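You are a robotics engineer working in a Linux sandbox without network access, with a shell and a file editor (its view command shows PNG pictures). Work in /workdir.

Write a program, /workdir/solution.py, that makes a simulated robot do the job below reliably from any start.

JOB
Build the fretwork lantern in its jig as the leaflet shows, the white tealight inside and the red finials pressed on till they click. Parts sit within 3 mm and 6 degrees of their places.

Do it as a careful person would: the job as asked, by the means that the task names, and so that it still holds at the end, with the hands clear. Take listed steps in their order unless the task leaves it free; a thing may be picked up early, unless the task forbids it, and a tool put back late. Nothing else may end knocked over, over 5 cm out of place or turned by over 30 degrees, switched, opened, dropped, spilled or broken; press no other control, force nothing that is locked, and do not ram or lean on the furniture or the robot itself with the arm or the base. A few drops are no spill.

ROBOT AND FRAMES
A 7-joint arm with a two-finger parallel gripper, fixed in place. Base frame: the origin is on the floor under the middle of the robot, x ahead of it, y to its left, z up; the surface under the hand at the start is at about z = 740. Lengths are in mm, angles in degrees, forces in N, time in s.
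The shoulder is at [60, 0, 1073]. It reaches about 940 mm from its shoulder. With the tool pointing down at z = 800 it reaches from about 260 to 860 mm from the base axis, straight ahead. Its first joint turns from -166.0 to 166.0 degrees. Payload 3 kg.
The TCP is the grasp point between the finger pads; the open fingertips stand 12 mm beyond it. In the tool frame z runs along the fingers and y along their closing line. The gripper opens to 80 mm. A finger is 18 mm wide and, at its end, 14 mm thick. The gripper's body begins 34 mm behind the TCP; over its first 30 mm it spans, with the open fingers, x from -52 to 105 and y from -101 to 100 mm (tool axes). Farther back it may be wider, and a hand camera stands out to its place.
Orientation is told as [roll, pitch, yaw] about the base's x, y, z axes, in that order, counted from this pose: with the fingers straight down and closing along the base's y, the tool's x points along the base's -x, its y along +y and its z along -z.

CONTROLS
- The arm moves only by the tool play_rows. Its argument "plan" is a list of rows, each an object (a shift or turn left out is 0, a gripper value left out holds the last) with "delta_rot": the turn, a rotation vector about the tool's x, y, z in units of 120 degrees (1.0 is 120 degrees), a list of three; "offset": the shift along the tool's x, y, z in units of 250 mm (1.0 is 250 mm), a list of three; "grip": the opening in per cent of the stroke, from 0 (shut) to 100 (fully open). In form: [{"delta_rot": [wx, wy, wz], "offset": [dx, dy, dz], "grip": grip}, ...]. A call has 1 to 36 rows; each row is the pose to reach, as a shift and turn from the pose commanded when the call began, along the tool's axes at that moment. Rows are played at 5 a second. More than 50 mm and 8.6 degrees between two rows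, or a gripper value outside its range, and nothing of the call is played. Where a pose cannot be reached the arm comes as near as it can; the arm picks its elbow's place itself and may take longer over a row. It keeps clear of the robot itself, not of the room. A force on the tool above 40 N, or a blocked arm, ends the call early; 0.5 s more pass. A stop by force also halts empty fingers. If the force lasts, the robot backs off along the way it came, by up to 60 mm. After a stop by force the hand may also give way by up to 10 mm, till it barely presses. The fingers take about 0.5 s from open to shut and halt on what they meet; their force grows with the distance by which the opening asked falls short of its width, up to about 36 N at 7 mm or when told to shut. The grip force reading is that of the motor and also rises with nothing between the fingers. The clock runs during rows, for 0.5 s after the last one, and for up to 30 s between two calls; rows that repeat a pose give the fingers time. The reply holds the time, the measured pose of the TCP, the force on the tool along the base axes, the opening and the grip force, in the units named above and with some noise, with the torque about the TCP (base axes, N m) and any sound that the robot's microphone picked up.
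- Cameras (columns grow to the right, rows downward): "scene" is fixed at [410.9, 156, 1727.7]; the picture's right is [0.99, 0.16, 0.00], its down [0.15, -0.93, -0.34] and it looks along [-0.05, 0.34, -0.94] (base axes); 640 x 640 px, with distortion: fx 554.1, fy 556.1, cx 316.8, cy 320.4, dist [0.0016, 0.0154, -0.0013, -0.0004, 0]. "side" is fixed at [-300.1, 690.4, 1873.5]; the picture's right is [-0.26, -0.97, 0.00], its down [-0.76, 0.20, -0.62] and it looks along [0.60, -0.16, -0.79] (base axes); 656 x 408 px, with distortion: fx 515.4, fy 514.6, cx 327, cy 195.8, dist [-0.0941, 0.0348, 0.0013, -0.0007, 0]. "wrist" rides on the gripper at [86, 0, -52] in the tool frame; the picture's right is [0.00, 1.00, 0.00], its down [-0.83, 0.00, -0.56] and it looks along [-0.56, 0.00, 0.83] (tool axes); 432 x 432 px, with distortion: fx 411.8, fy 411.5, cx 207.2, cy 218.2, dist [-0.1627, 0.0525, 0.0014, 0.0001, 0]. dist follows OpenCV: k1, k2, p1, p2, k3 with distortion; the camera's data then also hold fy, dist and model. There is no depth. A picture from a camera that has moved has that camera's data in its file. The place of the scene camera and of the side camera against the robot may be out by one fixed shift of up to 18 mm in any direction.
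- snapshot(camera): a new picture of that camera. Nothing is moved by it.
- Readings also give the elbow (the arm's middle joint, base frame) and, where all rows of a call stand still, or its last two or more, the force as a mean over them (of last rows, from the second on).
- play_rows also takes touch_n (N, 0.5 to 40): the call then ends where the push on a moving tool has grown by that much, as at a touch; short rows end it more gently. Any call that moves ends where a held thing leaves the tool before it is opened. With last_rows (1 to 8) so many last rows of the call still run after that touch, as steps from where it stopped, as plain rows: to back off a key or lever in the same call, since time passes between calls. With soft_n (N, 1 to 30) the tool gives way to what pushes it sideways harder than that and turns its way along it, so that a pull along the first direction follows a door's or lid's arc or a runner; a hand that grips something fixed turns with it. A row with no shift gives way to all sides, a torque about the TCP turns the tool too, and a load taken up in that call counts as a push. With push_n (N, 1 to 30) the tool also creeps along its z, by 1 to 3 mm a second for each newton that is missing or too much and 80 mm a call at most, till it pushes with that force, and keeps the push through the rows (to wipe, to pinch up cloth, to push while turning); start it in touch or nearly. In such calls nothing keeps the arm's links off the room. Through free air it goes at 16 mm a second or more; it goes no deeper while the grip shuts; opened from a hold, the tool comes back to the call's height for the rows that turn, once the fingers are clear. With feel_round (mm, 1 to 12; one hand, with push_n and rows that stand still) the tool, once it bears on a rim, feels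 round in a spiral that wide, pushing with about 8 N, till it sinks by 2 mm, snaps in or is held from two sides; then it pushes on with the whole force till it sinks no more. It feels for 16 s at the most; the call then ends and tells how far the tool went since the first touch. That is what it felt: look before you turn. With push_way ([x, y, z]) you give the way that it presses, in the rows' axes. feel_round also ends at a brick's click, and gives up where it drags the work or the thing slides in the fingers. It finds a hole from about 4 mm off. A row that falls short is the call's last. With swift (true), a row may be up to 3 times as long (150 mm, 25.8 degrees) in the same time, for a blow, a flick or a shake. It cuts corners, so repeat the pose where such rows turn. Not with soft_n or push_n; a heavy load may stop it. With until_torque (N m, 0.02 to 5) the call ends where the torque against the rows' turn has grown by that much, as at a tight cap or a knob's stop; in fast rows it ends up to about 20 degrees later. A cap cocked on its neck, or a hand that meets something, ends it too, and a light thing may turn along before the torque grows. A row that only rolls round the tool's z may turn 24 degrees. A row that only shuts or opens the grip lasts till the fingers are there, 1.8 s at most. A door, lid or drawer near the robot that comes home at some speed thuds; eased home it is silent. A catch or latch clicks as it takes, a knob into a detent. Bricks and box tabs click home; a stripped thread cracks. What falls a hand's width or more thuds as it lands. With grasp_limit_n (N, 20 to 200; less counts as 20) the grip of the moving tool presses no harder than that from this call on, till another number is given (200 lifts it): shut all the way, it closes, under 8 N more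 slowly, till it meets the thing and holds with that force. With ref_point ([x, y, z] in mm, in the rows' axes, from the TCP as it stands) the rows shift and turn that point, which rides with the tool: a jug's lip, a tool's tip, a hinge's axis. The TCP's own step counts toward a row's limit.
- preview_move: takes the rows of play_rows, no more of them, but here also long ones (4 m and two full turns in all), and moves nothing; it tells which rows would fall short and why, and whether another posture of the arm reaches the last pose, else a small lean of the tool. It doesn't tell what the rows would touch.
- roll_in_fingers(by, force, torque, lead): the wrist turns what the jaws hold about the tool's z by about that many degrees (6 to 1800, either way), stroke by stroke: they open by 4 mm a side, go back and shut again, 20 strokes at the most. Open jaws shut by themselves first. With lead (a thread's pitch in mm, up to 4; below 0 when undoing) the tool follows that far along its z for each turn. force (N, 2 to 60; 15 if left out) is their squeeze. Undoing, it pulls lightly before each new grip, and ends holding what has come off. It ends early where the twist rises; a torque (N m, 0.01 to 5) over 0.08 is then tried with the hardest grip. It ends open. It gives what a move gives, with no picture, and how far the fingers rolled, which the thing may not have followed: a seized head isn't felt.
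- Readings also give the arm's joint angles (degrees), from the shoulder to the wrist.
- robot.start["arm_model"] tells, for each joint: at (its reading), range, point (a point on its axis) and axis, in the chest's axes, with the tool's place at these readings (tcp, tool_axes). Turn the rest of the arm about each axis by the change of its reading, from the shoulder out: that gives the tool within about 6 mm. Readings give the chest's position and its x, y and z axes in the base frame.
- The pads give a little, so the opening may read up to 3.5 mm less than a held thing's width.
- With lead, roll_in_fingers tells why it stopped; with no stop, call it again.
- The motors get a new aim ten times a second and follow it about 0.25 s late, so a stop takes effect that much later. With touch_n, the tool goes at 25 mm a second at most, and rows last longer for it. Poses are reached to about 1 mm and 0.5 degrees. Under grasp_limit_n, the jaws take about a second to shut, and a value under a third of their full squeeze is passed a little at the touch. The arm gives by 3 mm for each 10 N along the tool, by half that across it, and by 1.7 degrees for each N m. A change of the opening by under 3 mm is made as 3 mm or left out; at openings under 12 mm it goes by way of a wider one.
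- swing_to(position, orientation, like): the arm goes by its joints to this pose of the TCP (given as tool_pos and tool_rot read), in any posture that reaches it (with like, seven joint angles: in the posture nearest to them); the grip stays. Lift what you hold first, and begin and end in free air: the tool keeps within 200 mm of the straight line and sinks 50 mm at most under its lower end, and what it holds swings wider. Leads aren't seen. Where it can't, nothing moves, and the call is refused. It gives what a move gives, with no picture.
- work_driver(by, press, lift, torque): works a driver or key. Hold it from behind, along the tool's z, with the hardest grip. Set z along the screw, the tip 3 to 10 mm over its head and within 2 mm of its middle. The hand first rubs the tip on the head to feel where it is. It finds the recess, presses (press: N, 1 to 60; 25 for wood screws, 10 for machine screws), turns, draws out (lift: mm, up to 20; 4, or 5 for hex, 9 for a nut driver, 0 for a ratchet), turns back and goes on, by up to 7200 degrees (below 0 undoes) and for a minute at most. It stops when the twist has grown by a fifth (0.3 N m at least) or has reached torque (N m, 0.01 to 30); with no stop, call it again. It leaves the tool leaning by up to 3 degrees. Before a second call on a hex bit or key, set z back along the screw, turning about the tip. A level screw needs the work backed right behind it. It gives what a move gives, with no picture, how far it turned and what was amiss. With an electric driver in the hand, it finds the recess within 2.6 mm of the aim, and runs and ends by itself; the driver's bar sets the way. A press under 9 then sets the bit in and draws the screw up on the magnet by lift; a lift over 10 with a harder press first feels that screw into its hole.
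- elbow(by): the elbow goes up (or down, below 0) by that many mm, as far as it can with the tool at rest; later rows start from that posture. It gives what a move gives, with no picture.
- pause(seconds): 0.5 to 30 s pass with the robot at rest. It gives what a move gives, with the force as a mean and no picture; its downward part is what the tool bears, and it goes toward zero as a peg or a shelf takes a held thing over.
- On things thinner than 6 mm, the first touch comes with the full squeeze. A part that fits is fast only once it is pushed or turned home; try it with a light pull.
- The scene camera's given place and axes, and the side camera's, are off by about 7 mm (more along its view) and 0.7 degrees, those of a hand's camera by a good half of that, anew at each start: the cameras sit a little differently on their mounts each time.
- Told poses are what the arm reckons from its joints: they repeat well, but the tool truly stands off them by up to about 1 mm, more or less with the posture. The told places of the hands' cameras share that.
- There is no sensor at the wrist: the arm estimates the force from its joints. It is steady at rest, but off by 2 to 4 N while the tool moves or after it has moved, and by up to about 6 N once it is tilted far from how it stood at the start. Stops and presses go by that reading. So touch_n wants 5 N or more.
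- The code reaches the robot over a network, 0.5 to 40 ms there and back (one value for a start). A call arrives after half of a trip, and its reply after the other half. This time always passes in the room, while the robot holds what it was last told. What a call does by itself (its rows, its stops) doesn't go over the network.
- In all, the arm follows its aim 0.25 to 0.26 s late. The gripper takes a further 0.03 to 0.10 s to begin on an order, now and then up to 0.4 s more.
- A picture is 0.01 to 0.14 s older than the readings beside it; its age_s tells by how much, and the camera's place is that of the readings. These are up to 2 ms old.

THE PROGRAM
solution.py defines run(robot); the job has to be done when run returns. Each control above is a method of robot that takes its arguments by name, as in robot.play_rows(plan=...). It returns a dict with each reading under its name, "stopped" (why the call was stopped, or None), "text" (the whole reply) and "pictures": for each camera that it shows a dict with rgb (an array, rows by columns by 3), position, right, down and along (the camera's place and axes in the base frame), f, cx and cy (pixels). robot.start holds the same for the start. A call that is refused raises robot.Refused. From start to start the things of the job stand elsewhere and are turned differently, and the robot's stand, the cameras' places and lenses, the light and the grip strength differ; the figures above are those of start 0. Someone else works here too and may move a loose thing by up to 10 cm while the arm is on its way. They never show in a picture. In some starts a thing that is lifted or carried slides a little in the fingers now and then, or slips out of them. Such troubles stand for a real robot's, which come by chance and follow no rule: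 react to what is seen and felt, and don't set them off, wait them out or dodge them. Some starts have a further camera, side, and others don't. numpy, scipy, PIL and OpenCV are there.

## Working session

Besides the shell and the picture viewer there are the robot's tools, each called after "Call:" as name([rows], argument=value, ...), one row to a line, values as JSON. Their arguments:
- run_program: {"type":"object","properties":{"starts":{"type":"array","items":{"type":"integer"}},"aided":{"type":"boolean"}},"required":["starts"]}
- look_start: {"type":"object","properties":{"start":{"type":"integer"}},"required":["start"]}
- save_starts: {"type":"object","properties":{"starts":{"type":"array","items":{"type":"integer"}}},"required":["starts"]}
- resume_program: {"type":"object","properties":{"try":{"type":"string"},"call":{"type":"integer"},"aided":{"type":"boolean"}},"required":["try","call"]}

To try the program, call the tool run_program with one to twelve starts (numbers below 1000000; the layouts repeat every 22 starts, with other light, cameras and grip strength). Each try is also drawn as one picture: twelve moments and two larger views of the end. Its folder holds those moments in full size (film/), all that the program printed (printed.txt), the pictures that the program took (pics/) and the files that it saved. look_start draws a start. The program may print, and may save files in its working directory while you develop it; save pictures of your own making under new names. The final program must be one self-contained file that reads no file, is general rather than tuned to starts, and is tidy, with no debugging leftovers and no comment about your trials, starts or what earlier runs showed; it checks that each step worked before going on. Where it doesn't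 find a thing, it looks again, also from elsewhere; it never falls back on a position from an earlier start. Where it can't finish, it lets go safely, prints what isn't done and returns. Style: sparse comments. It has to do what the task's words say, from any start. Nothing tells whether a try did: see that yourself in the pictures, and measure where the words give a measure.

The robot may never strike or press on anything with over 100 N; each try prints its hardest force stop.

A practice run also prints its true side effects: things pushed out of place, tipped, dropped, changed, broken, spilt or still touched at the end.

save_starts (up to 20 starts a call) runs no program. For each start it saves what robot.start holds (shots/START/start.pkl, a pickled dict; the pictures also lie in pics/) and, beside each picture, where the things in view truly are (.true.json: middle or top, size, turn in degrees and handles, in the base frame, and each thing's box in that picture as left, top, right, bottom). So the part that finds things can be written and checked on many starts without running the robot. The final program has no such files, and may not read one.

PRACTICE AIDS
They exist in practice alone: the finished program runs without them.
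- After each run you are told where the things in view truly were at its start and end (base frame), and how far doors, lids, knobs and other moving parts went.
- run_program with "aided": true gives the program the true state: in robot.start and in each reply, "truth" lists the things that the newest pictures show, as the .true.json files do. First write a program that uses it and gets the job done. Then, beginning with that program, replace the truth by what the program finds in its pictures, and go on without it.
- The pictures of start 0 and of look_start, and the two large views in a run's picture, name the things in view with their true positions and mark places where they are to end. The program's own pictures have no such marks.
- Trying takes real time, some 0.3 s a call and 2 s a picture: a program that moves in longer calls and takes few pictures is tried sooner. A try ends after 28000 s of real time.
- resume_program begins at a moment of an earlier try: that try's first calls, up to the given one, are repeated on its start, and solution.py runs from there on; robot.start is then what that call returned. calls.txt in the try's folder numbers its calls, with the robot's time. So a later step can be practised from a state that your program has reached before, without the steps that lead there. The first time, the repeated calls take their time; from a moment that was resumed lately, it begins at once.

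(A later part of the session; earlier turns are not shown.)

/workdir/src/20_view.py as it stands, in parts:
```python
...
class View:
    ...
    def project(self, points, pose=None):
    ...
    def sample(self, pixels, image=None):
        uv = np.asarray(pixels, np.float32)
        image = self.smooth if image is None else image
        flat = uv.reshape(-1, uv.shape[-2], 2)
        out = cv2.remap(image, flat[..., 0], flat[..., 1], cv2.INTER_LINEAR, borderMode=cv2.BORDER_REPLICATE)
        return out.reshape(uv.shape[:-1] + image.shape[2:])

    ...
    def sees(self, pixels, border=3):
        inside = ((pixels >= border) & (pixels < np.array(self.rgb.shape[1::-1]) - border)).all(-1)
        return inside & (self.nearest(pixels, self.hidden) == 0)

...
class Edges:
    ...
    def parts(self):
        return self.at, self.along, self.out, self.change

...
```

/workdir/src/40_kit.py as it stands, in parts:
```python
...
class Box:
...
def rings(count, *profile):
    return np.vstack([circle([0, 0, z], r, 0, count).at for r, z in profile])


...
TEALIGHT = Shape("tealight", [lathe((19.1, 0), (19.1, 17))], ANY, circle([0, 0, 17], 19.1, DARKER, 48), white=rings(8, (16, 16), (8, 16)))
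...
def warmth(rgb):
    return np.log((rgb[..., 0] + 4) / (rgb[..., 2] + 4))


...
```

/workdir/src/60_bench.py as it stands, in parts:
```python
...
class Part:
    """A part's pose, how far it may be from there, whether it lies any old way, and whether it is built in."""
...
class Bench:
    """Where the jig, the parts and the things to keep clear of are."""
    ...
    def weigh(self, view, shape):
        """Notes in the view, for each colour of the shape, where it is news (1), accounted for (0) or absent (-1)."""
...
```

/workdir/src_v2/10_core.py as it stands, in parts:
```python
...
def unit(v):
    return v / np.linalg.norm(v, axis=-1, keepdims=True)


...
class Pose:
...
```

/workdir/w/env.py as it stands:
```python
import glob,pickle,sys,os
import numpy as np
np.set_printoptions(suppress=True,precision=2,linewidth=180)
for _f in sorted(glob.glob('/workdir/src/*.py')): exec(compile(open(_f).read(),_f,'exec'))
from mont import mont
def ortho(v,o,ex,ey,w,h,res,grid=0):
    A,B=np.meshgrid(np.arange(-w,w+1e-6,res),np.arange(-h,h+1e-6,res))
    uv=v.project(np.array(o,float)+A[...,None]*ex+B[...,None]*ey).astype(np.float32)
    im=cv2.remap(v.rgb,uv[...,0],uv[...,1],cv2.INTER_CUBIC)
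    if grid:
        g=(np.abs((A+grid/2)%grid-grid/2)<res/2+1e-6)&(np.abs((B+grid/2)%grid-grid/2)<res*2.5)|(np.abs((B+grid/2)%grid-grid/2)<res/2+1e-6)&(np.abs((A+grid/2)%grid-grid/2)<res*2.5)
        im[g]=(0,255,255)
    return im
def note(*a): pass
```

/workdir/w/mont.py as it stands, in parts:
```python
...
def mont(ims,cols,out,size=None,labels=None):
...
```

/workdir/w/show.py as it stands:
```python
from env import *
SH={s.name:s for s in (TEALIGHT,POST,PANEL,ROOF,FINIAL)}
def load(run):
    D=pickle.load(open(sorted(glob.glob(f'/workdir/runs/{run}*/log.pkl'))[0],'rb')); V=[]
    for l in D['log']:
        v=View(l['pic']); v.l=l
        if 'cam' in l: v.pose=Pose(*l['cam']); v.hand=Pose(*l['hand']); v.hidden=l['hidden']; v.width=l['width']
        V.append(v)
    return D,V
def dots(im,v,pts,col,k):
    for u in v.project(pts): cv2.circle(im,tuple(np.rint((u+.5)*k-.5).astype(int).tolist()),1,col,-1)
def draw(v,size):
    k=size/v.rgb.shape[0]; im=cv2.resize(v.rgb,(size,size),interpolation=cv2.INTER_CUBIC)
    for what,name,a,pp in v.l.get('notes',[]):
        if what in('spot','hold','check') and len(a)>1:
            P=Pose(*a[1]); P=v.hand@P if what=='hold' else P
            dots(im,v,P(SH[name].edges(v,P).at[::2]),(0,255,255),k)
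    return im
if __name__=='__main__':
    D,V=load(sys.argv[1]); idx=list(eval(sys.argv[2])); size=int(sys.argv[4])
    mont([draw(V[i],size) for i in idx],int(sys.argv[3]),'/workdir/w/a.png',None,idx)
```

```bash
cd /workdir && for s in 1 2 3 5 12 14; do echo "=== $s"; grep -E "DROP|true [a-z]|FOUND|tracked|looked for|MISHAP|TROUBLE|Trace|Error" runs/018_start$s/notes.txt | cut -c1-150 | head -16; done
```

```text
=== 1
DROP tealight 0.06 at [ 143.6  -344.93   90.16]
  77.6 #13 MISHAP  dropped (dev) z 829.7 F [-0.6 -0.2  0.5] 
   true white tealight [ 144. -345.    9.] 0 166
 113.2 #18 tracked  [-11.75 -11.75 -11.75] [np.float64(0.54), np.float64(0.46), np.float64(0.37)] z 1023.2 F [0.6 0.3 0.8] 
 113.2 #18 looked for  tealight 0.536 [ 197.96 -589.44   30.81] [-0.61 -0.7   0.37] z 1023.2 F [0.6 0.3 0.8] 
 113.2 #18 tracked  [-11.75 -11.75 -11.75] [np.float64(0.54), np.float64(0.46), np.float64(0.37)] z 1023.2 F [0.6 0.3 0.8] 
 113.2 #18 looked for  tealight 0.536 [ 197.96 -589.44   30.81] [-0.61 -0.7   0.37] z 1023.2 F [0.6 0.3 0.8] 
   FOUND err [-53.49 244.54 -21.61] tilt 0 68.5
 113.2 #18 MISHAP  the tealight lies where it cannot be taken z 1023.2 F [0.6 0.3 0.8] 
 128.4 #20 MISHAP  the tealight lies where it cannot be taken z 1059.9 F [ 0.9  0.3 -0.2] 
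 136.7 #22 MISHAP  the tealight lies where it cannot be taken z 1060.4 F [0.3 0.2 0.1] 
 144.5 #24 MISHAP  the tealight lies where it cannot be taken z 1059.9 F [ 1.3 -0.5  0.6] 
 152.3 #26 MISHAP  the tealight lies where it cannot be taken z 1060.5 F [ 0.3 -0.1  0.9] 
 160.2 #28 MISHAP  the tealight lies where it cannot be taken z 1059.8 F [ 0.2 -0.6  0. ] 
 167.9 #30 MISHAP  the tealight lies where it cannot be taken z 1060.6 F [ 0.3 -0.7  0.6] 
TROUBLE set_tealight the tealight lies where it cannot be taken
=== 2
DROP tealight 0.92 at [-0.23 -0.6  75.36]
  81.5 #13 MISHAP  dropped (dev) z 815.2 F [ 0.5 -2.7  1.9] 
   true white tealight [ 0. -0. 23.] 0 112
 110.6 #18 tracked  [-5.74 -5.53 -5.27] [np.float64(0.4), np.float64(0.4), np.float64(0.34)] z 1061.6 F [ 0.2 -1.8  1.2] 
 110.6 #18 looked for  tealight 0.40331491712707185 [-0.15  0.03 24.78] [ 0.84 -0.2   0.51] z 1061.6 F [ 0.2 -1.8  1.2] 
 135.1 #22 tracked  [-4. -4. -4.] [np.float64(0.0), np.float64(0.0), np.float64(0.0)] z 958.1 F [ 1.5 -2.6  1.3] 
 135.1 #22 looked for  tealight 0.0 [-614.1    80.92  160.26] [-0.74  0.27  0.62] z 958.1 F [ 1.5 -2.6  1.3] 
TROUBLE set_tealight a tealight is nowhere to be seen
=== 3
DROP tealight 0.27 at [ 196.07 -219.72  120.59]
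  83.4 #13 MISHAP  dropped (dev) z 859.9 F [-0.4  0.8 -2.8] 
   true white tealight [ 202. -246.   10.] 0 -66
 111.1 #17 tracked  [-4. -4. -4.] [np.float64(0.44), np.float64(0.92), np.float64(0.9)] z 1079.2 F [ 0.6  2.  -2. ] 
 111.1 #17 looked for  tealight 0.918918918918919 [ 201.11 -245.34    8.05] [ 0.08 -0.04  1.  ] z 1079.2 F [ 0.6  2.  -2. ] 
 137.4 #21 tracked  [-0.54 -0.5  -0.25] [np.float64(0.36), np.float64(0.37), np.float64(0.39)] z 940.7 F [ 1.6 -1.7 -1.4] 
 137.4 #21 looked for  tealight 0.39344262295081966 [ 209.62 -250.15   -5.17] [-0.58  0.1   0.8 ] z 940.7 F [ 1.6 -1.7 -1.4] 
DROP post 0.29 at [ 84.41 119.91 161.18]
 226.3 #39 MISHAP  dropped (dev) z 900.6 F [-0.8  1.2 -3.2] 
   true grooved post [-84. 170.  76.] 0 -90
   true grooved post [-28. 170.  76.] 0 0
   true grooved post [ 28. 170.  76.] 0 0
   true grooved post [  6. 107.  11.] 90 104
 255.8 #44 tracked  [-26.36 -25.02 -24.9 ] [np.float64(0.79), np.float64(0.79), np.float64(0.93), np.float64(0.8), np.float64(0.8), np.float64(0.94), 
 255.8 #44 looked for  post 0.9420731707317073 [  8.59 107.68  10.75] [-0.97 -0.25  0.  ] z 1077.9 F [-0.7 -1.6 -1.9] 
 283.6 #48 tracked  [-53.48 -53.48 -53.4 ] [np.float64(0.91), np.float64(0.57), np.float64(0.57), np.float64(0.9), np.float64(0.56), np.float64(0.9), 
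=== 5
  68.4 #11 MISHAP  the tealight is not where it was z 824.0 F [ 0.5 -1.5 -0.1] 
DROP tealight 0.73 at [ -2.69 -22.96  72.92]
  98.1 #16 MISHAP  dropped (dev) z 813.3 F [-0.3  0.  -0.2] 
   true white tealight [-10. -62.  30.] 0 -69
 125.6 #21 tracked  [-7.55 -7.55 -7.5 ] [np.float64(0.41), np.float64(0.3), np.float64(0.26)] z 1061.5 F [-0.2 -1.3 -0.5] 
 125.6 #21 looked for  tealight 0.4111111111111111 [-12.22 -63.84  37.68] [ 0.74  0.66 -0.11] z 1061.5 F [-0.2 -1.3 -0.5] 
 150.2 #25 tracked  [-3.82 -3.81 -3.81] [np.float64(0.0), np.float64(0.0), np.float64(0.0)] z 970.7 F [-0.4  0.9  0. ] 
 150.2 #25 looked for  tealight 0.0 [ 199.63 -616.02   13.39] [ 0.37  0.86 -0.36] z 970.7 F [-0.4  0.9  0. ] 
TROUBLE set_tealight a tealight is nowhere to be seen
=== 12
DROP tealight 0.83 at [ 0.72  0.47 75.16]
  83.5 #13 MISHAP  dropped (dev) z 815.3 F [ 0.4 -3.6  1.6] 
   true white tealight [  5. -24.  30.] 0 61
 110.6 #18 tracked  [-7.21 -7.2  -7.18] [np.float64(0.37), np.float64(0.42), np.float64(0.31)] z 1061.7 F [ 1.5 -2.9  1.4] 
 110.6 #18 looked for  tealight 0.4152046783625731 [  5.37 -24.93  36.67] [0.58 0.79 0.2 ] z 1061.7 F [ 1.5 -2.9  1.4] 
 134.5 #22 tracked  [-4. -4. -4.] [np.float64(0.0), np.float64(0.0), np.float64(0.0)] z 970.5 F [-0.1 -2.2  0.9] 
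 134.5 #22 looked for  tealight 0.0 [-610.21  -65.05   12.08] [ 0.03 -0.86  0.51] z 970.5 F [-0.1 -2.2  0.9] 
TROUBLE set_tealight a tealight is nowhere to be seen
=== 14
DROP tealight 0.15 at [ -10.32 -190.75   58.63]
  80.6 #13 MISHAP  dropped (dev) z 798.3 F [0.4 0.9 0.3] 
   true white tealight [ -11. -191.    8.] 0 60
 114.1 #18 tracked  [-8.25 -8.25 -8.25] [np.float64(0.48), np.float64(0.26), np.float64(0.37)] z 1060.4 F [ 1.3 -0.8 -0.9] 
 114.1 #18 looked for  tealight 0.47601476014760147 [ -10.45 -186.48   15.92] [ 0.04 -0.87  0.49] z 1060.4 F [ 1.3 -0.8 -0.9] 
 139.2 #22 tracked  [-13.36 -13.31 -13.21] [np.float64(0.29), np.float64(0.39), np.float64(0.43)] z 949.1 F [ 0.3  0.7 -0.8] 
 139.2 #22 looked for  tealight 0.43319268635724334 [  -9.69 -191.25    9.71] [ 0.64 -0.04  0.76] z 949.1 F [ 0.3  0.7 -0.8] 
   FOUND err [-1.2   0.14 -1.43] tilt 0 40.2
DROP post 0.73 at [ 60.15 -10.58 166.25]
 295.6 #46 MISHAP  dropped (dev) z 905.7 F [ 0.1  1.4 -0.7] 
   true grooved post [-84. 170.  75.] 0 -90
   true grooved post [-28. 170.  75.] 0 0
   true grooved post [ 28. 170.  75.] 0 0
   true grooved post [131.   6.  43.] 70 117
 321.4 #51 tracked  [-14.22 -12.82 -12.74] [np.float64(0.75), np.float64(0.57), np.float64(0.89), np.float64(0.84), np.float64(0.68), np.float64(0.49)
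 321.4 #51 looked for  post 0.891640866873065 [129.14   5.6   42.01] [0.93 0.   0.36] z 1060.3 F [-1.1  0.8 -0.1] 
```

```bash
cd /workdir && for s in 0 13 15 16; do echo "=== $s"; grep -E "DROP|FOUND|looked for|MISHAP|TROUBLE|Trace|Error" runs/018_start$s/notes.txt | cut -c1-130 | head -30; done
```

```text
=== 0
DROP tealight 0.2 at [ -10.36 -318.13   58.56]
  76.0 #12 MISHAP  dropped (dev) z 798.2 F [-0.2 -0.5 -0.1] 
 105.4 #17 looked for  tealight 0.3850574712643678 [   2.52 -311.48   16.8 ] [-0.95 -0.27 -0.18] z 1059.7 F [-1.  -1.1  0. ] 
 130.6 #21 looked for  tealight 0.3417910447761194 [ -10.24 -315.34   17.08] [0.75 0.5  0.43] z 949.1 F [-0.6 -1.3  0.2] 
DROP post 0.59 at [ 76.67  28.79 165.69]
 227.4 #39 MISHAP  dropped (dev) z 905.4 F [ 0.2 -0.4  0.1] 
 254.4 #44 looked for  post 0.9312714776632303 [118.16 110.82   9.86] [0.48 0.88 0.  ] z 1079.5 F [-0.1 -0.9 -0.3] 
 283.9 #48 looked for  post 0.9263271939328277 [117.78 110.74  10.04] [ 0.48  0.88 -0.  ] z 942.8 F [-0.2 -1.   0.5] 
   FOUND err [-0.77  3.22  0.33] tilt 90 90.0
DROP post 0.55 at [ -4.42  29.83 165.57]
 404.2 #69 MISHAP  dropped (dev) z 905.2 F [0.2 0.1 0. ] 
 430.5 #74 looked for  post 0.864516129032258 [33.45 21.52 32.78] [-0.17 -0.99 -0.  ] z 1079.0 F [-1.  -1.6  0.4] 
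 456.0 #78 looked for  post 0.87995337995338 [33.87 21.56 32.25] [-0.17 -0.99  0.  ] z 965.9 F [ 0.9 -0.8 -0.1] 
   FOUND err [ 1.83 -1.39  0.12] tilt 90 90.0
 543.1 #92 MISHAP  the post slipped in the fingers z 895.9 F [ 0.  -1.2 -0.2] 
 572.2 #97 looked for  post 0.9273504273504274 [ 83.58 169.94  71.56] [-0.  0.  1.] z 1078.7 F [ 0.5 -0.1  1.5] 
 598.2 #101 looked for  post 0.9284467713787086 [ 83.58 169.9   71.72] [-0.  0.  1.] z 1004.7 F [-0.1 -1.6 -0.8] 
   FOUND err [-0.81  0.39  3.65] tilt 0 0.1
DROP post 0.93 at [ 48.45  49.19 168.68]
 662.0 #113 MISHAP  dropped (dev) z 908.3 F [-1.1 -1.2 -0.7] 
 688.0 #118 looked for  post 0.8976744186046511 [48.48 47.48 71.86] [-0.  0.  1.] z 1079.0 F [-1.  -1.4  1.3] 
 713.5 #122 looked for  post 0.8812709030100334 [48.5  47.6  71.81] [-0. -0.  1.] z 1005.9 F [-1.4 -1.2 -0.1] 
   FOUND err [-0.18  0.84  2.56] tilt 0 0.0
=== 13
DROP tealight 0.62 at [ 35.9  -54.6   70.86]
  82.0 #13 MISHAP  dropped (dev) z 810.0 F [-0.9  0.1  1. ] 
DROP post 0.53 at [ 74.32  45.08 164.43]
 176.9 #32 MISHAP  dropped (dev) z 903.7 F [-0.9  1.8  0.3] 
 205.3 #37 looked for  post 0.9033232628398792 [129.44  60.16  25.97] [ 0.95 -0.05  0.31] z 1079.1 F [-0.4  1.1 -0.2] 
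 234.0 #41 looked for  post 0.47560975609756095 [87.42 61.37  7.28] [-0.87  0.01 -0.49] z 958.7 F [-0.2  0.6  0.6] 
   FOUND err [44.62 -0.9  19.34] tilt 72 119.6
 276.6 #45 MISHAP  the post is not where it was z 821.3 F [-2.   0.5 -0.5] 
 300.6 #50 looked for  post 0.9760479041916168 [-177.27    8.36   10.39] [ 0.71 -0.71  0.  ] z 1060.1 F [-2.5  0.3  1. ] 
 328.7 #54 looked for  post 0.9700413223140496 [-177.2     8.22   10.54] [ 0.71 -0.71  0.  ] z 943.9 F [-1.4  0.8  1.1] 
   FOUND err [ 2.28 -1.94  0.08] tilt 90 90.0
 351.4 #55 MISHAP  the post is not where it was z 819.3 F [-1.3  1.   1.3] 
 379.4 #60 looked for  post 0.9720496894409938 [-172.98  -83.73   10.97] [ 0.7  -0.71  0.  ] z 1078.7 F [-0.4  1.   0.5] 
 404.5 #64 looked for  post 0.9654088050314465 [-172.96  -84.03   10.25] [ 0.7  -0.71  0.  ] z 944.6 F [-1.4  0.1 -0.1] 
   FOUND err [ 2.11 -1.69  0.37] tilt 90 90.0
DROP post 0.55 at [ -7.71  27.68 165.94]
 524.3 #85 MISHAP  dropped (dev) z 905.4 F [-0.9  1.2  0.7] 
 552.2 #90 looked for  post 0.6357388316151202 [  5.06 -29.66  30.96] [ 0.08 -0.99 -0.12] z 1078.6 F [-1.   0.8  0.7] 
 579.5 #94 looked for  post 0.8350730688935282 [  4.38 -25.88  40.89] [ 0.08 -0.97 -0.21] z 964.4 F [-0.9  0.7  0.1] 
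   FOUND err [ 0.73 -1.71 -0.27] tilt 102 102.0
DROP post 0.77 at [ 39.69  66.11 166.38]
 706.0 #114 MISHAP  dropped (dev) z 906.0 F [-0.7  1.1  0.5] 
 732.8 #119 looked for  post 0.8652173913043478 [38.09 76.97 79.39] [ 0. -0.  1.] z 1079.3 F [-1.5  1.5  0.4] 
 757.8 #123 looked for  post 0.8456692913385827 [38.23 77.03 79.18] [ 0. -0.  1.] z 1012.5 F [-1.6  1.1  0.1] 
   FOUND err [-0.2   0.41  2.44] tilt 0 0.1
=== 15
DROP tealight 0.09 at [  17.27 -170.12   58.67]
  80.9 #13 MISHAP  dropped (dev) z 799.2 F [-0.8 -1.2  0.9] 
 113.4 #18 looked for  tealight 0.46863468634686345 [  16.73 -165.56   16.72] [ 0.07 -0.89  0.45] z 1061.5 F [-1.5 -0.2  2.4] 
 137.9 #22 looked for  tealight 0.3399122807017544 [  25.78 -170.91   18.32] [-0.94  0.1  -0.34] z 950.6 F [-1.5 -0.9  1.4] 
DROP post 0.07 at [ 83.74 169.77 157.71]
 204.1 #37 MISHAP  dropped (dev) z 898.2 F [ 0.  -0.8  0.9] 
 232.2 #42 looked for  post 0.9197860962566845 [ 84.07 169.99  72.36] [-0.  0.  1.] z 1080.7 F [-1.9  1.6  1.1] 
 259.4 #46 looked for  post 0.8926553672316384 [ 84.07 169.98  72.38] [-0.  0.  1.] z 1006.1 F [-0.4  0.   1.1] 
   FOUND err [ 0.17 -0.2   2.06] tilt 0 0.0
DROP post 0.31 at [ 22.67 131.73 158.63]
 325.2 #59 MISHAP  dropped (dev) z 899.6 F [ 0.7 -1.  -0.1] 
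 352.2 #64 looked for  post 0.9027027027027027 [ 27.74 170.21  72.17] [ 0. -0.  1.] z 1080.0 F [-2.3  0.4  1.2] 
 378.4 #68 looked for  post 0.8882575757575758 [ 27.86 170.09  71.98] [0. 0. 1.] z 1006.0 F [-0.5 -0.1  0.3] 
   FOUND err [ 0.38 -0.26  2.46] tilt 0 0.1
DROP post 0.85 at [ 47.63  48.69 167.99]
 443.9 #80 MISHAP  dropped (dev) z 908.8 F [-1.2  0.5  0.5] 
 445.8 #81 MISHAP  the held thing left the tool; the commanded pose is now the measured one z 899.8 F [-0.6  0.6  1.9] STOP
 470.6 #86 looked for  post 0.9591194968553459 [ 33.54 118.69  10.95] [-0.96  0.28  0.  ] z 1080.7 F [-1.7  0.9  2. ] 
 495.0 #90 looked for  post 0.9111111111111111 [ 33.7  118.92  10.28] [-0.96  0.28  0.  ] z 944.8 F [-1.2  0.9  1.5] 
   FOUND err [-2.5   0.91 -0.84] tilt 90 89.9
=== 16
DROP tealight 0.37 at [-84.95 -59.76  63.05]
  77.3 #13 MISHAP  dropped (dev) z 802.9 F [-0.8 -0.9  0.6] 
DROP post 0.7 at [ 64.36  -1.81 164.66]
 165.2 #32 MISHAP  dropped (dev) z 904.9 F [-1.  -0.1  0.1] 
 191.3 #37 looked for  post 0.8296943231441049 [76.17 17.24 79.5 ] [-0. -0.  1.] z 1079.9 F [-1.  -0.1  1.2] 
 219.9 #41 looked for  post 0.8431061806656102 [76.23 17.24 79.11] [-0. -0.  1.] z 1012.6 F [ 0.1 -0.1  1.6] 
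   FOUND err [-0.05 -0.24  2.18] tilt 0 0.2
DROP post 0.15 at [ 27.57 170.39 155.44]
 315.3 #59 MISHAP  dropped (dev) z 895.9 F [0.8 0.4 2. ] 
 338.8 #64 looked for  post 0.9054054054054054 [ 27.41 170.65  71.78] [ 0. -0.  1.] z 1061.3 F [-1.2  0.3  1. ] 
 365.4 #68 looked for  post 0.8764805414551607 [ 27.39 170.54  72.03] [0. 0. 1.] z 1005.0 F [0.2 0.1 0.4] 
   FOUND err [-0.36  0.4   3.26] tilt 0 0.1
DROP post 0.88 at [ 47.92  47.93 167.32]
 436.3 #80 MISHAP  dropped (dev) z 907.1 F [-0.7 -0.2  0.5] 
 468.8 #85 looked for  post 0.975975975975976 [-27.05 112.4   10.1 ] [ 0.96 -0.29  0.01] z 1060.7 F [-0.3 -0.2  0.7] 
 493.3 #89 looked for  post 0.9666319082377477 [-27.03 112.08  10.1 ] [ 0.96 -0.29  0.  ] z 944.0 F [ 0.2 -0.6  0.7] 
   FOUND err [ 2.11 -1.19  0.18] tilt 90 89.8
```

```bash
cd /workdir/w && cat > hunt.py <<'EOF'
from show import *
def hunts(run):
    D,V=load(run); out=[]
    for i,v in enumerate(V):
        for h in v.l.get('hunts',[]):
            b=Bench(Pose(*D['site']),Pose(*h['eye']),Pose(*h['leaflet'])); b.base=Pose(*D['base'])
            b.others=[Box(-hh,hh,Pose(p,R)) for p,R,hh in h['others']]
            for n,p,R,sl,bu in h['parts']:
                q=Part(SH[n],Pose(p,R),sl); q.built=bu; b.parts.append(q)
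            sc=[u for u in V[:i+1] if u.l.get('scene')][-1]; sc.pose=b.site@b.eye
            views=[sc]+V[h['first']:h.get('last',len(V))]
            shape=SH[h['shape']]
            tr=[t for u in views for t in u.l['truth'] or [] if shape.name in t['name']]
            known=[p.middle for p in b.parts if p.shape is shape]
            tr=[t for t in tr if all(np.linalg.norm(np.array(t['centre'])-k)>8 for k in known)]
            out.append((b,shape,views,tr[0] if tr else None,i))
    return out
def evid(v,shape):
    im=v.rgb.copy()
    for c,col in zip(shape.dabs,((0,255,0),(255,0,255))):
        im[v.evidence[c]>0.5]=col
    return im
if __name__=='__main__':
    ims=[]
    for run,k in eval(sys.argv[1]):
        b,shape,views,t,i=hunts(run)[k]
        for v in views[:4]:
            b.weigh(v,shape); ims+=[evid(v,shape) if len(sys.argv)>2 else v.rgb]
    mont(ims,4,'/workdir/w/a.png',400)
EOF
python3 hunt.py "[('018_start1/../018_start1',0),('018_start2',0),('018_start5',0),('018_start12',0)]" e 2>&1 | tail -3
```

```text
(no output)
```

View /workdir/w/a.png

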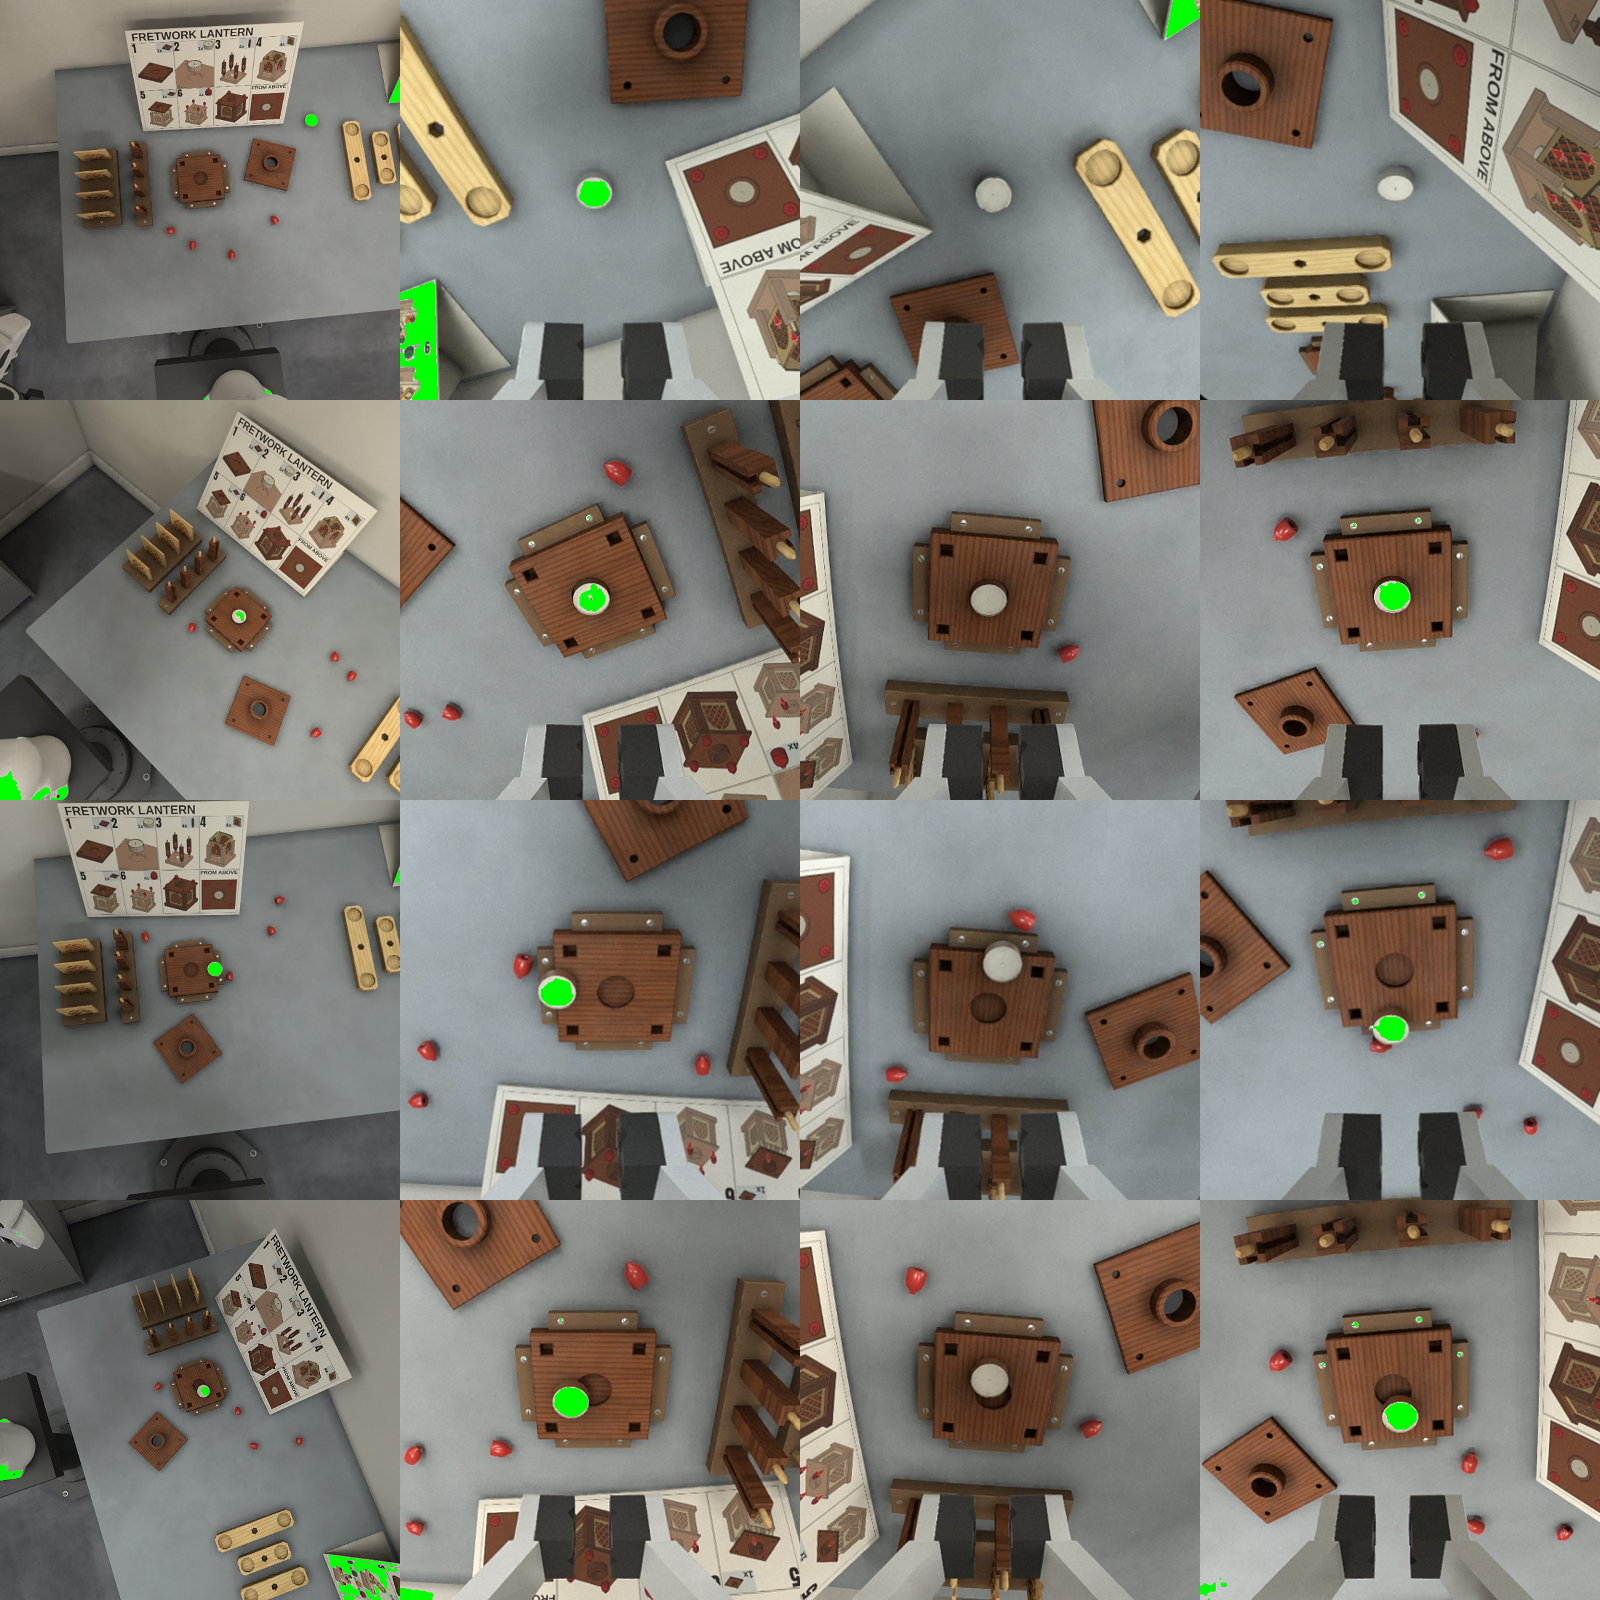

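```bash
cd /workdir && awk '$1>234 && $1<470' runs/018_start13/notes.txt | cut -c1-200 | grep -v tracked | head -50; echo; awk '$1>456 && $1<545' runs/018_start0/notes.txt | cut -c1-200 | grep -v tracked | head -30
```

```text
 252.5 #42 spot post 0.40 moved [ 0.02 -0.58 -0.04] 1.0 site [130.93  60.43  31.91] ('true', array([44.56, -1.2 , 19.43]))
 259.2 #42 grip post 19.6 F 27.1 [-1.2 -0.9  0.7] err [ 0.4  -0.03  0.32  0.25 -0.04  0.15] rot [-1. -0. -2.] q [ 8. 57. -0. 76. -1. 47. 11.]
 259.2 #43 look post w 19.6 [-10.2   0.3   0. ] 72
 260.3 #44 look post w 19.6 [-10.4   0.3  -0.2] 72
 276.6 #45 spot post 0.47 moved [ 11.7  -11.12   0.  ] 0.1 site [-162.94   -6.47   10.  ] ('true', array([ 23.27, -22.71,   0.62]))
 276.6 #45 MISHAP  the post is not where it was z 821.3 F [-2.   0.5 -0.5] 
 276.6 #46 let go  z 821.3 F [-2.   0.5 -0.5] 
 300.6 #50 looked for  post 0.9760479041916168 [-177.27    8.36   10.39] [ 0.71 -0.71  0.  ] z 1060.1 F [-2.5  0.3  1. ] 
 328.7 #54 looked for  post 0.9700413223140496 [-177.2     8.22   10.54] [ 0.71 -0.71  0.  ] z 943.9 F [-1.4  0.8  1.1] 
 351.4 #55 spot post 0.00 moved [0. 0. 0.] 0.0 site [-212.46   43.68   10.54] ('true', array([  6.28, -93.94,   0.08]))
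 351.4 #55 MISHAP  the post is not where it was z 819.3 F [-1.3  1.   1.3] 
 351.4 #56 let go  z 819.3 F [-1.3  1.   1.3] 
 379.4 #60 looked for  post 0.9720496894409938 [-172.98  -83.73   10.97] [ 0.7  -0.71  0.  ] z 1078.7 F [-0.4  1.   0.5] 
 404.5 #64 looked for  post 0.9654088050314465 [-172.96  -84.03   10.25] [ 0.7  -0.71  0.  ] z 944.6 F [-1.4  0.1 -0.1] 
 422.8 #65 spot post 0.98 moved [-0.06 -0.06  0.15] 0.3 site [-208.01  -48.38   10.39] ('true', array([ 2.16, -1.62,  0.19]))
 429.0 #65 grip post 19.6 F 27.0 [-1.8  0.9  1.5] err [ 0.06  0.04  0.08  0.11 -0.26  0.03] rot [ -0.  -0. -46.] q [ -1.  22.  -1. 152.  -1.   6.  45.]
 429.0 #66 look post w 19.6 [-42.7   0.4   3.4] 90
 430.1 #67 look post w 19.6 [-43.    0.5   3.6] 90
 443.6 #68 spot post 1.00 moved [ 0.39 -0.73  0.  ] 0.3 site [-209.61 -190.73   10.  ] ('true', array([ 0.12, -2.01,  0.62]))
 450.5 #68 grip post 19.6 F 26.9 [-1.3  1.2  1.2] err [-0.31  0.12 -0.24 -0.23  0.05 -0.05] rot [  0.  40. -90.] q [-43.  34.   2. 122.  35.  56.  22.]
 450.5 #69 look post w 19.6 [21.8 -0.1 26. ] 90
 451.7 #70 look post w 19.6 [22.1  0.4 26.6] 90
 458.6 #71 look post w 19.6 [20.1  0.  26.2] 0
 467.8 #71 lowered post [ 0.16 -0.39  0.14] z 846.9 F [-2.7  1.3  5.6] 
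 467.8 #72 look post w 19.6 [19.8  0.2 26.1] 0

 473.1 #79 spot post 0.85 moved [-0.35  0.05  0.27] 0.0 site [42.17 71.12 32.5 ] ('true', array([ 2.18, -1.44, -0.18]))
 479.2 #79 grip post 19.2 F 36.2 [ 0.4 -1.7  1.2] err [ 0.51 -0.41  0.17  0.22 -0.11 -0.14] rot [  0.  11. -55.] q [56. 53. -2. 83. 18. 42. 97.]
 479.2 #80 look post w 19.2 [-43.5   1.3  -1.4] 90
 480.3 #81 look post w 19.2 [-43.7   1.   -1.9] 90
 496.5 #82 spot post 1.00 moved [-0.5  -0.76  0.  ] 0.6 site [-245.89  209.82   10.  ] ('true', array([ 2.31, -1.48,  0.37]))
 502.0 #82 grip post 19.7 F 35.9 [-1.6 -2.2  1.5] err [ 0.19  0.35 -0.01  0.03  0.43  0.23] rot [ -0.  40. -45.] q [ 58.  29.   6. 135.  86.  35.  26.]
 502.0 #83 look post w 19.7 [20.4  0.2 25.6] 90
 503.1 #84 look post w 19.7 [20.9 -0.  25.5] 90
 511.7 #85 look post w 19.7 [19.5 -0.7 26.2] 0
 517.9 #85 lowered post [-0.61 -0.29 -0.74] z 845.8 F [-1.3 -2.   3.6] 
 517.9 #86 look post w 19.7 [19.5 -0.6 24.7] 0
 526.4 #87 grooves post [0.66 0.82 0.14 0.09] z 930.5 F [-1.2 -2.1 -0.6] 
 528.8 #88 grooves post [0.88 0.92 0.12 0.11] z 930.1 F [-0.3 -1.5  0.3] 
 531.1 #89 grooves post [0.89 0.11 0.13 0.84] z 929.8 F [-1.1 -2.1  1.1] 
 535.9 #90 spot post 0.85 moved [-0.07  0.04  0.  ] 0.0 site [ 83.77 170.37  22.  ] ('true', array([0.39, 0.92, 3.37]))
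 542.0 #90 grip post 19.7 F 36.3 [-0.9 -1.6  0.3] err [ 0.36 -0.15 -0.48  0.04 -0.01  0.18] rot [ 0. -0. 45.] q [62. 65.  2. 46. -2. 68. 19.]
 542.0 #91 look post w 19.7 [-0.6 -0.2 41.1] 0
 543.1 #92 look post w 5.7 [-1.1  1.  69.9] 0
 543.1 #92 MISHAP  the post slipped in the fingers z 895.9 F [ 0.  -1.2 -0.2] 
 543.1 #93 look post w 5.7 [-1.1  1.  69.9] 0
 543.1 #93 let go post z 895.9 F [ 0.  -1.2 -0.2] 
```

```bash
cd /workdir/w && cat > white.py <<'EOF'
from hunt import *
rows=[]
for s in (0,1,2,3,5,12,14,15):
    for b,shape,views,t,i in hunts(f'018_start{s}/../018_start{s}'):
        if shape is not TEALIGHT or t is None: continue
        c=np.array(t['centre'])
        for v in views:
            rgb, clear = v.smooth, v.hidden == 0
            grey = clear & (np.abs(warmth(rgb)) < 0.4) & (rgb.sum(2) > 0.7 * np.percentile(rgb.sum(2)[clear], 70))
            n=rgb*(128/np.median(rgb[grey],axis=0))
            top=c+rings(8,(13,8)); uv=v.project(top)
            if not v.sees(uv).all(): continue
            a=np.median(v.sample(uv,n.astype(np.float32)),0)
            d=unit((v.pose.p-c)*[1,1,0]); side=v.sample(v.project([c+19*d,c+19*d-3*Z]),n.astype(np.float32)).mean(0)
            w=warmth(n)[grey]; br=n.sum(2)[grey]/3
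            rows.append([s,v.hand is None,*a,warmth(a),side.mean(),warmth(side),*np.percentile(br,[50,90]),*np.percentile(w,[10,70])])
R=np.array(rows); print(R[::3].round(2)); print(np.percentile(R,[0,5,50,95,100],axis=0).round(2))
EOF
python3 white.py
```

```text
[[  0.     1.   206.63 198.37 185.62   0.11  94.9    0.06 128.26 164.74  -0.04   0.08]
 [  0.     0.   204.22 192.76 178.47   0.13  87.74   0.06 128.02 146.27  -0.02   0.  ]
 [  0.     0.   212.47 201.32 185.48   0.13  81.9    0.1  128.01 152.41  -0.02   0.  ]
 [  1.     0.   198.23 187.31 172.54   0.14  95.02   0.06 127.98 181.22  -0.02   0.01]
 [  2.     1.   185.82 176.14 162.42   0.13  51.45   0.52 127.8  154.98  -0.03   0.1 ]
 [  2.     0.   193.23 183.02 168.3    0.14  30.7    1.34 128.07 140.56  -0.01   0.  ]
 [  2.     0.   198.19 187.74 172.39   0.14  20.55   1.65 127.99 136.88  -0.01   0.  ]
 [  3.     0.   205.14 193.61 179.08   0.13  96.09   0.08 128.06 167.57  -0.02   0.01]
 [  3.     0.   164.73 155.25 143.21   0.14  76.4    0.1  127.96 140.14  -0.02   0.  ]
 [  5.     1.   199.44 187.63 172.71   0.14  70.34   0.51 128.   165.03  -0.02   0.01]
 [  5.     0.   195.48 185.05 170.78   0.13  52.38   0.83 128.01 145.03  -0.01   0.  ]
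 [  5.     0.   161.63 151.86 138.37   0.15  40.01   0.79 128.06 140.61  -0.01   0.  ]
 [ 12.     0.   208.78 197.56 182.25   0.13  54.7    0.75 127.95 152.05  -0.02   0.01]
 [ 12.     0.   171.66 160.8  146.63   0.15  49.79   0.61 127.98 150.47  -0.01   0.01]
 [ 12.     0.   206.5  194.69 179.53   0.14  49.84   1.01 128.1  161.23  -0.02   0.  ]
 [ 14.     0.   177.9  166.46 151.53   0.16  79.56   0.07 128.   146.15  -0.01   0.01]
 [ 14.     0.   165.26 154.   138.98   0.17  72.73   0.1  128.01 145.88  -0.01   0.01]
 [ 15.     1.   202.57 193.35 182.05   0.1   95.97   0.03 128.29 159.66  -0.05   0.08]
 [ 15.     0.   192.14 181.2  167.01   0.14  79.78   0.07 128.05 139.86  -0.01   0.  ]
 [ 15.     0.   196.31 185.51 171.68   0.13  71.52   0.07 128.02 140.12  -0.01   0.  ]]
[[  0.     0.   149.2  139.72 127.57   0.09  20.55   0.01 127.8  136.85  -0.07  -0.  ]
 [  0.     0.   153.97 145.18 132.55   0.11  30.46   0.03 127.9  138.66  -0.04  -0.  ]
 [  5.     0.   192.08 181.71 167.08   0.14  78.5    0.1  128.02 146.27  -0.02   0.  ]
 [ 15.     1.   208.74 198.61 185.2    0.16  96.1    1.08 128.28 166.28  -0.01   0.08]
 [ 15.     1.   212.47 201.32 187.85   0.17 105.28   1.65 128.35 181.22  -0.01   0.11]]
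```

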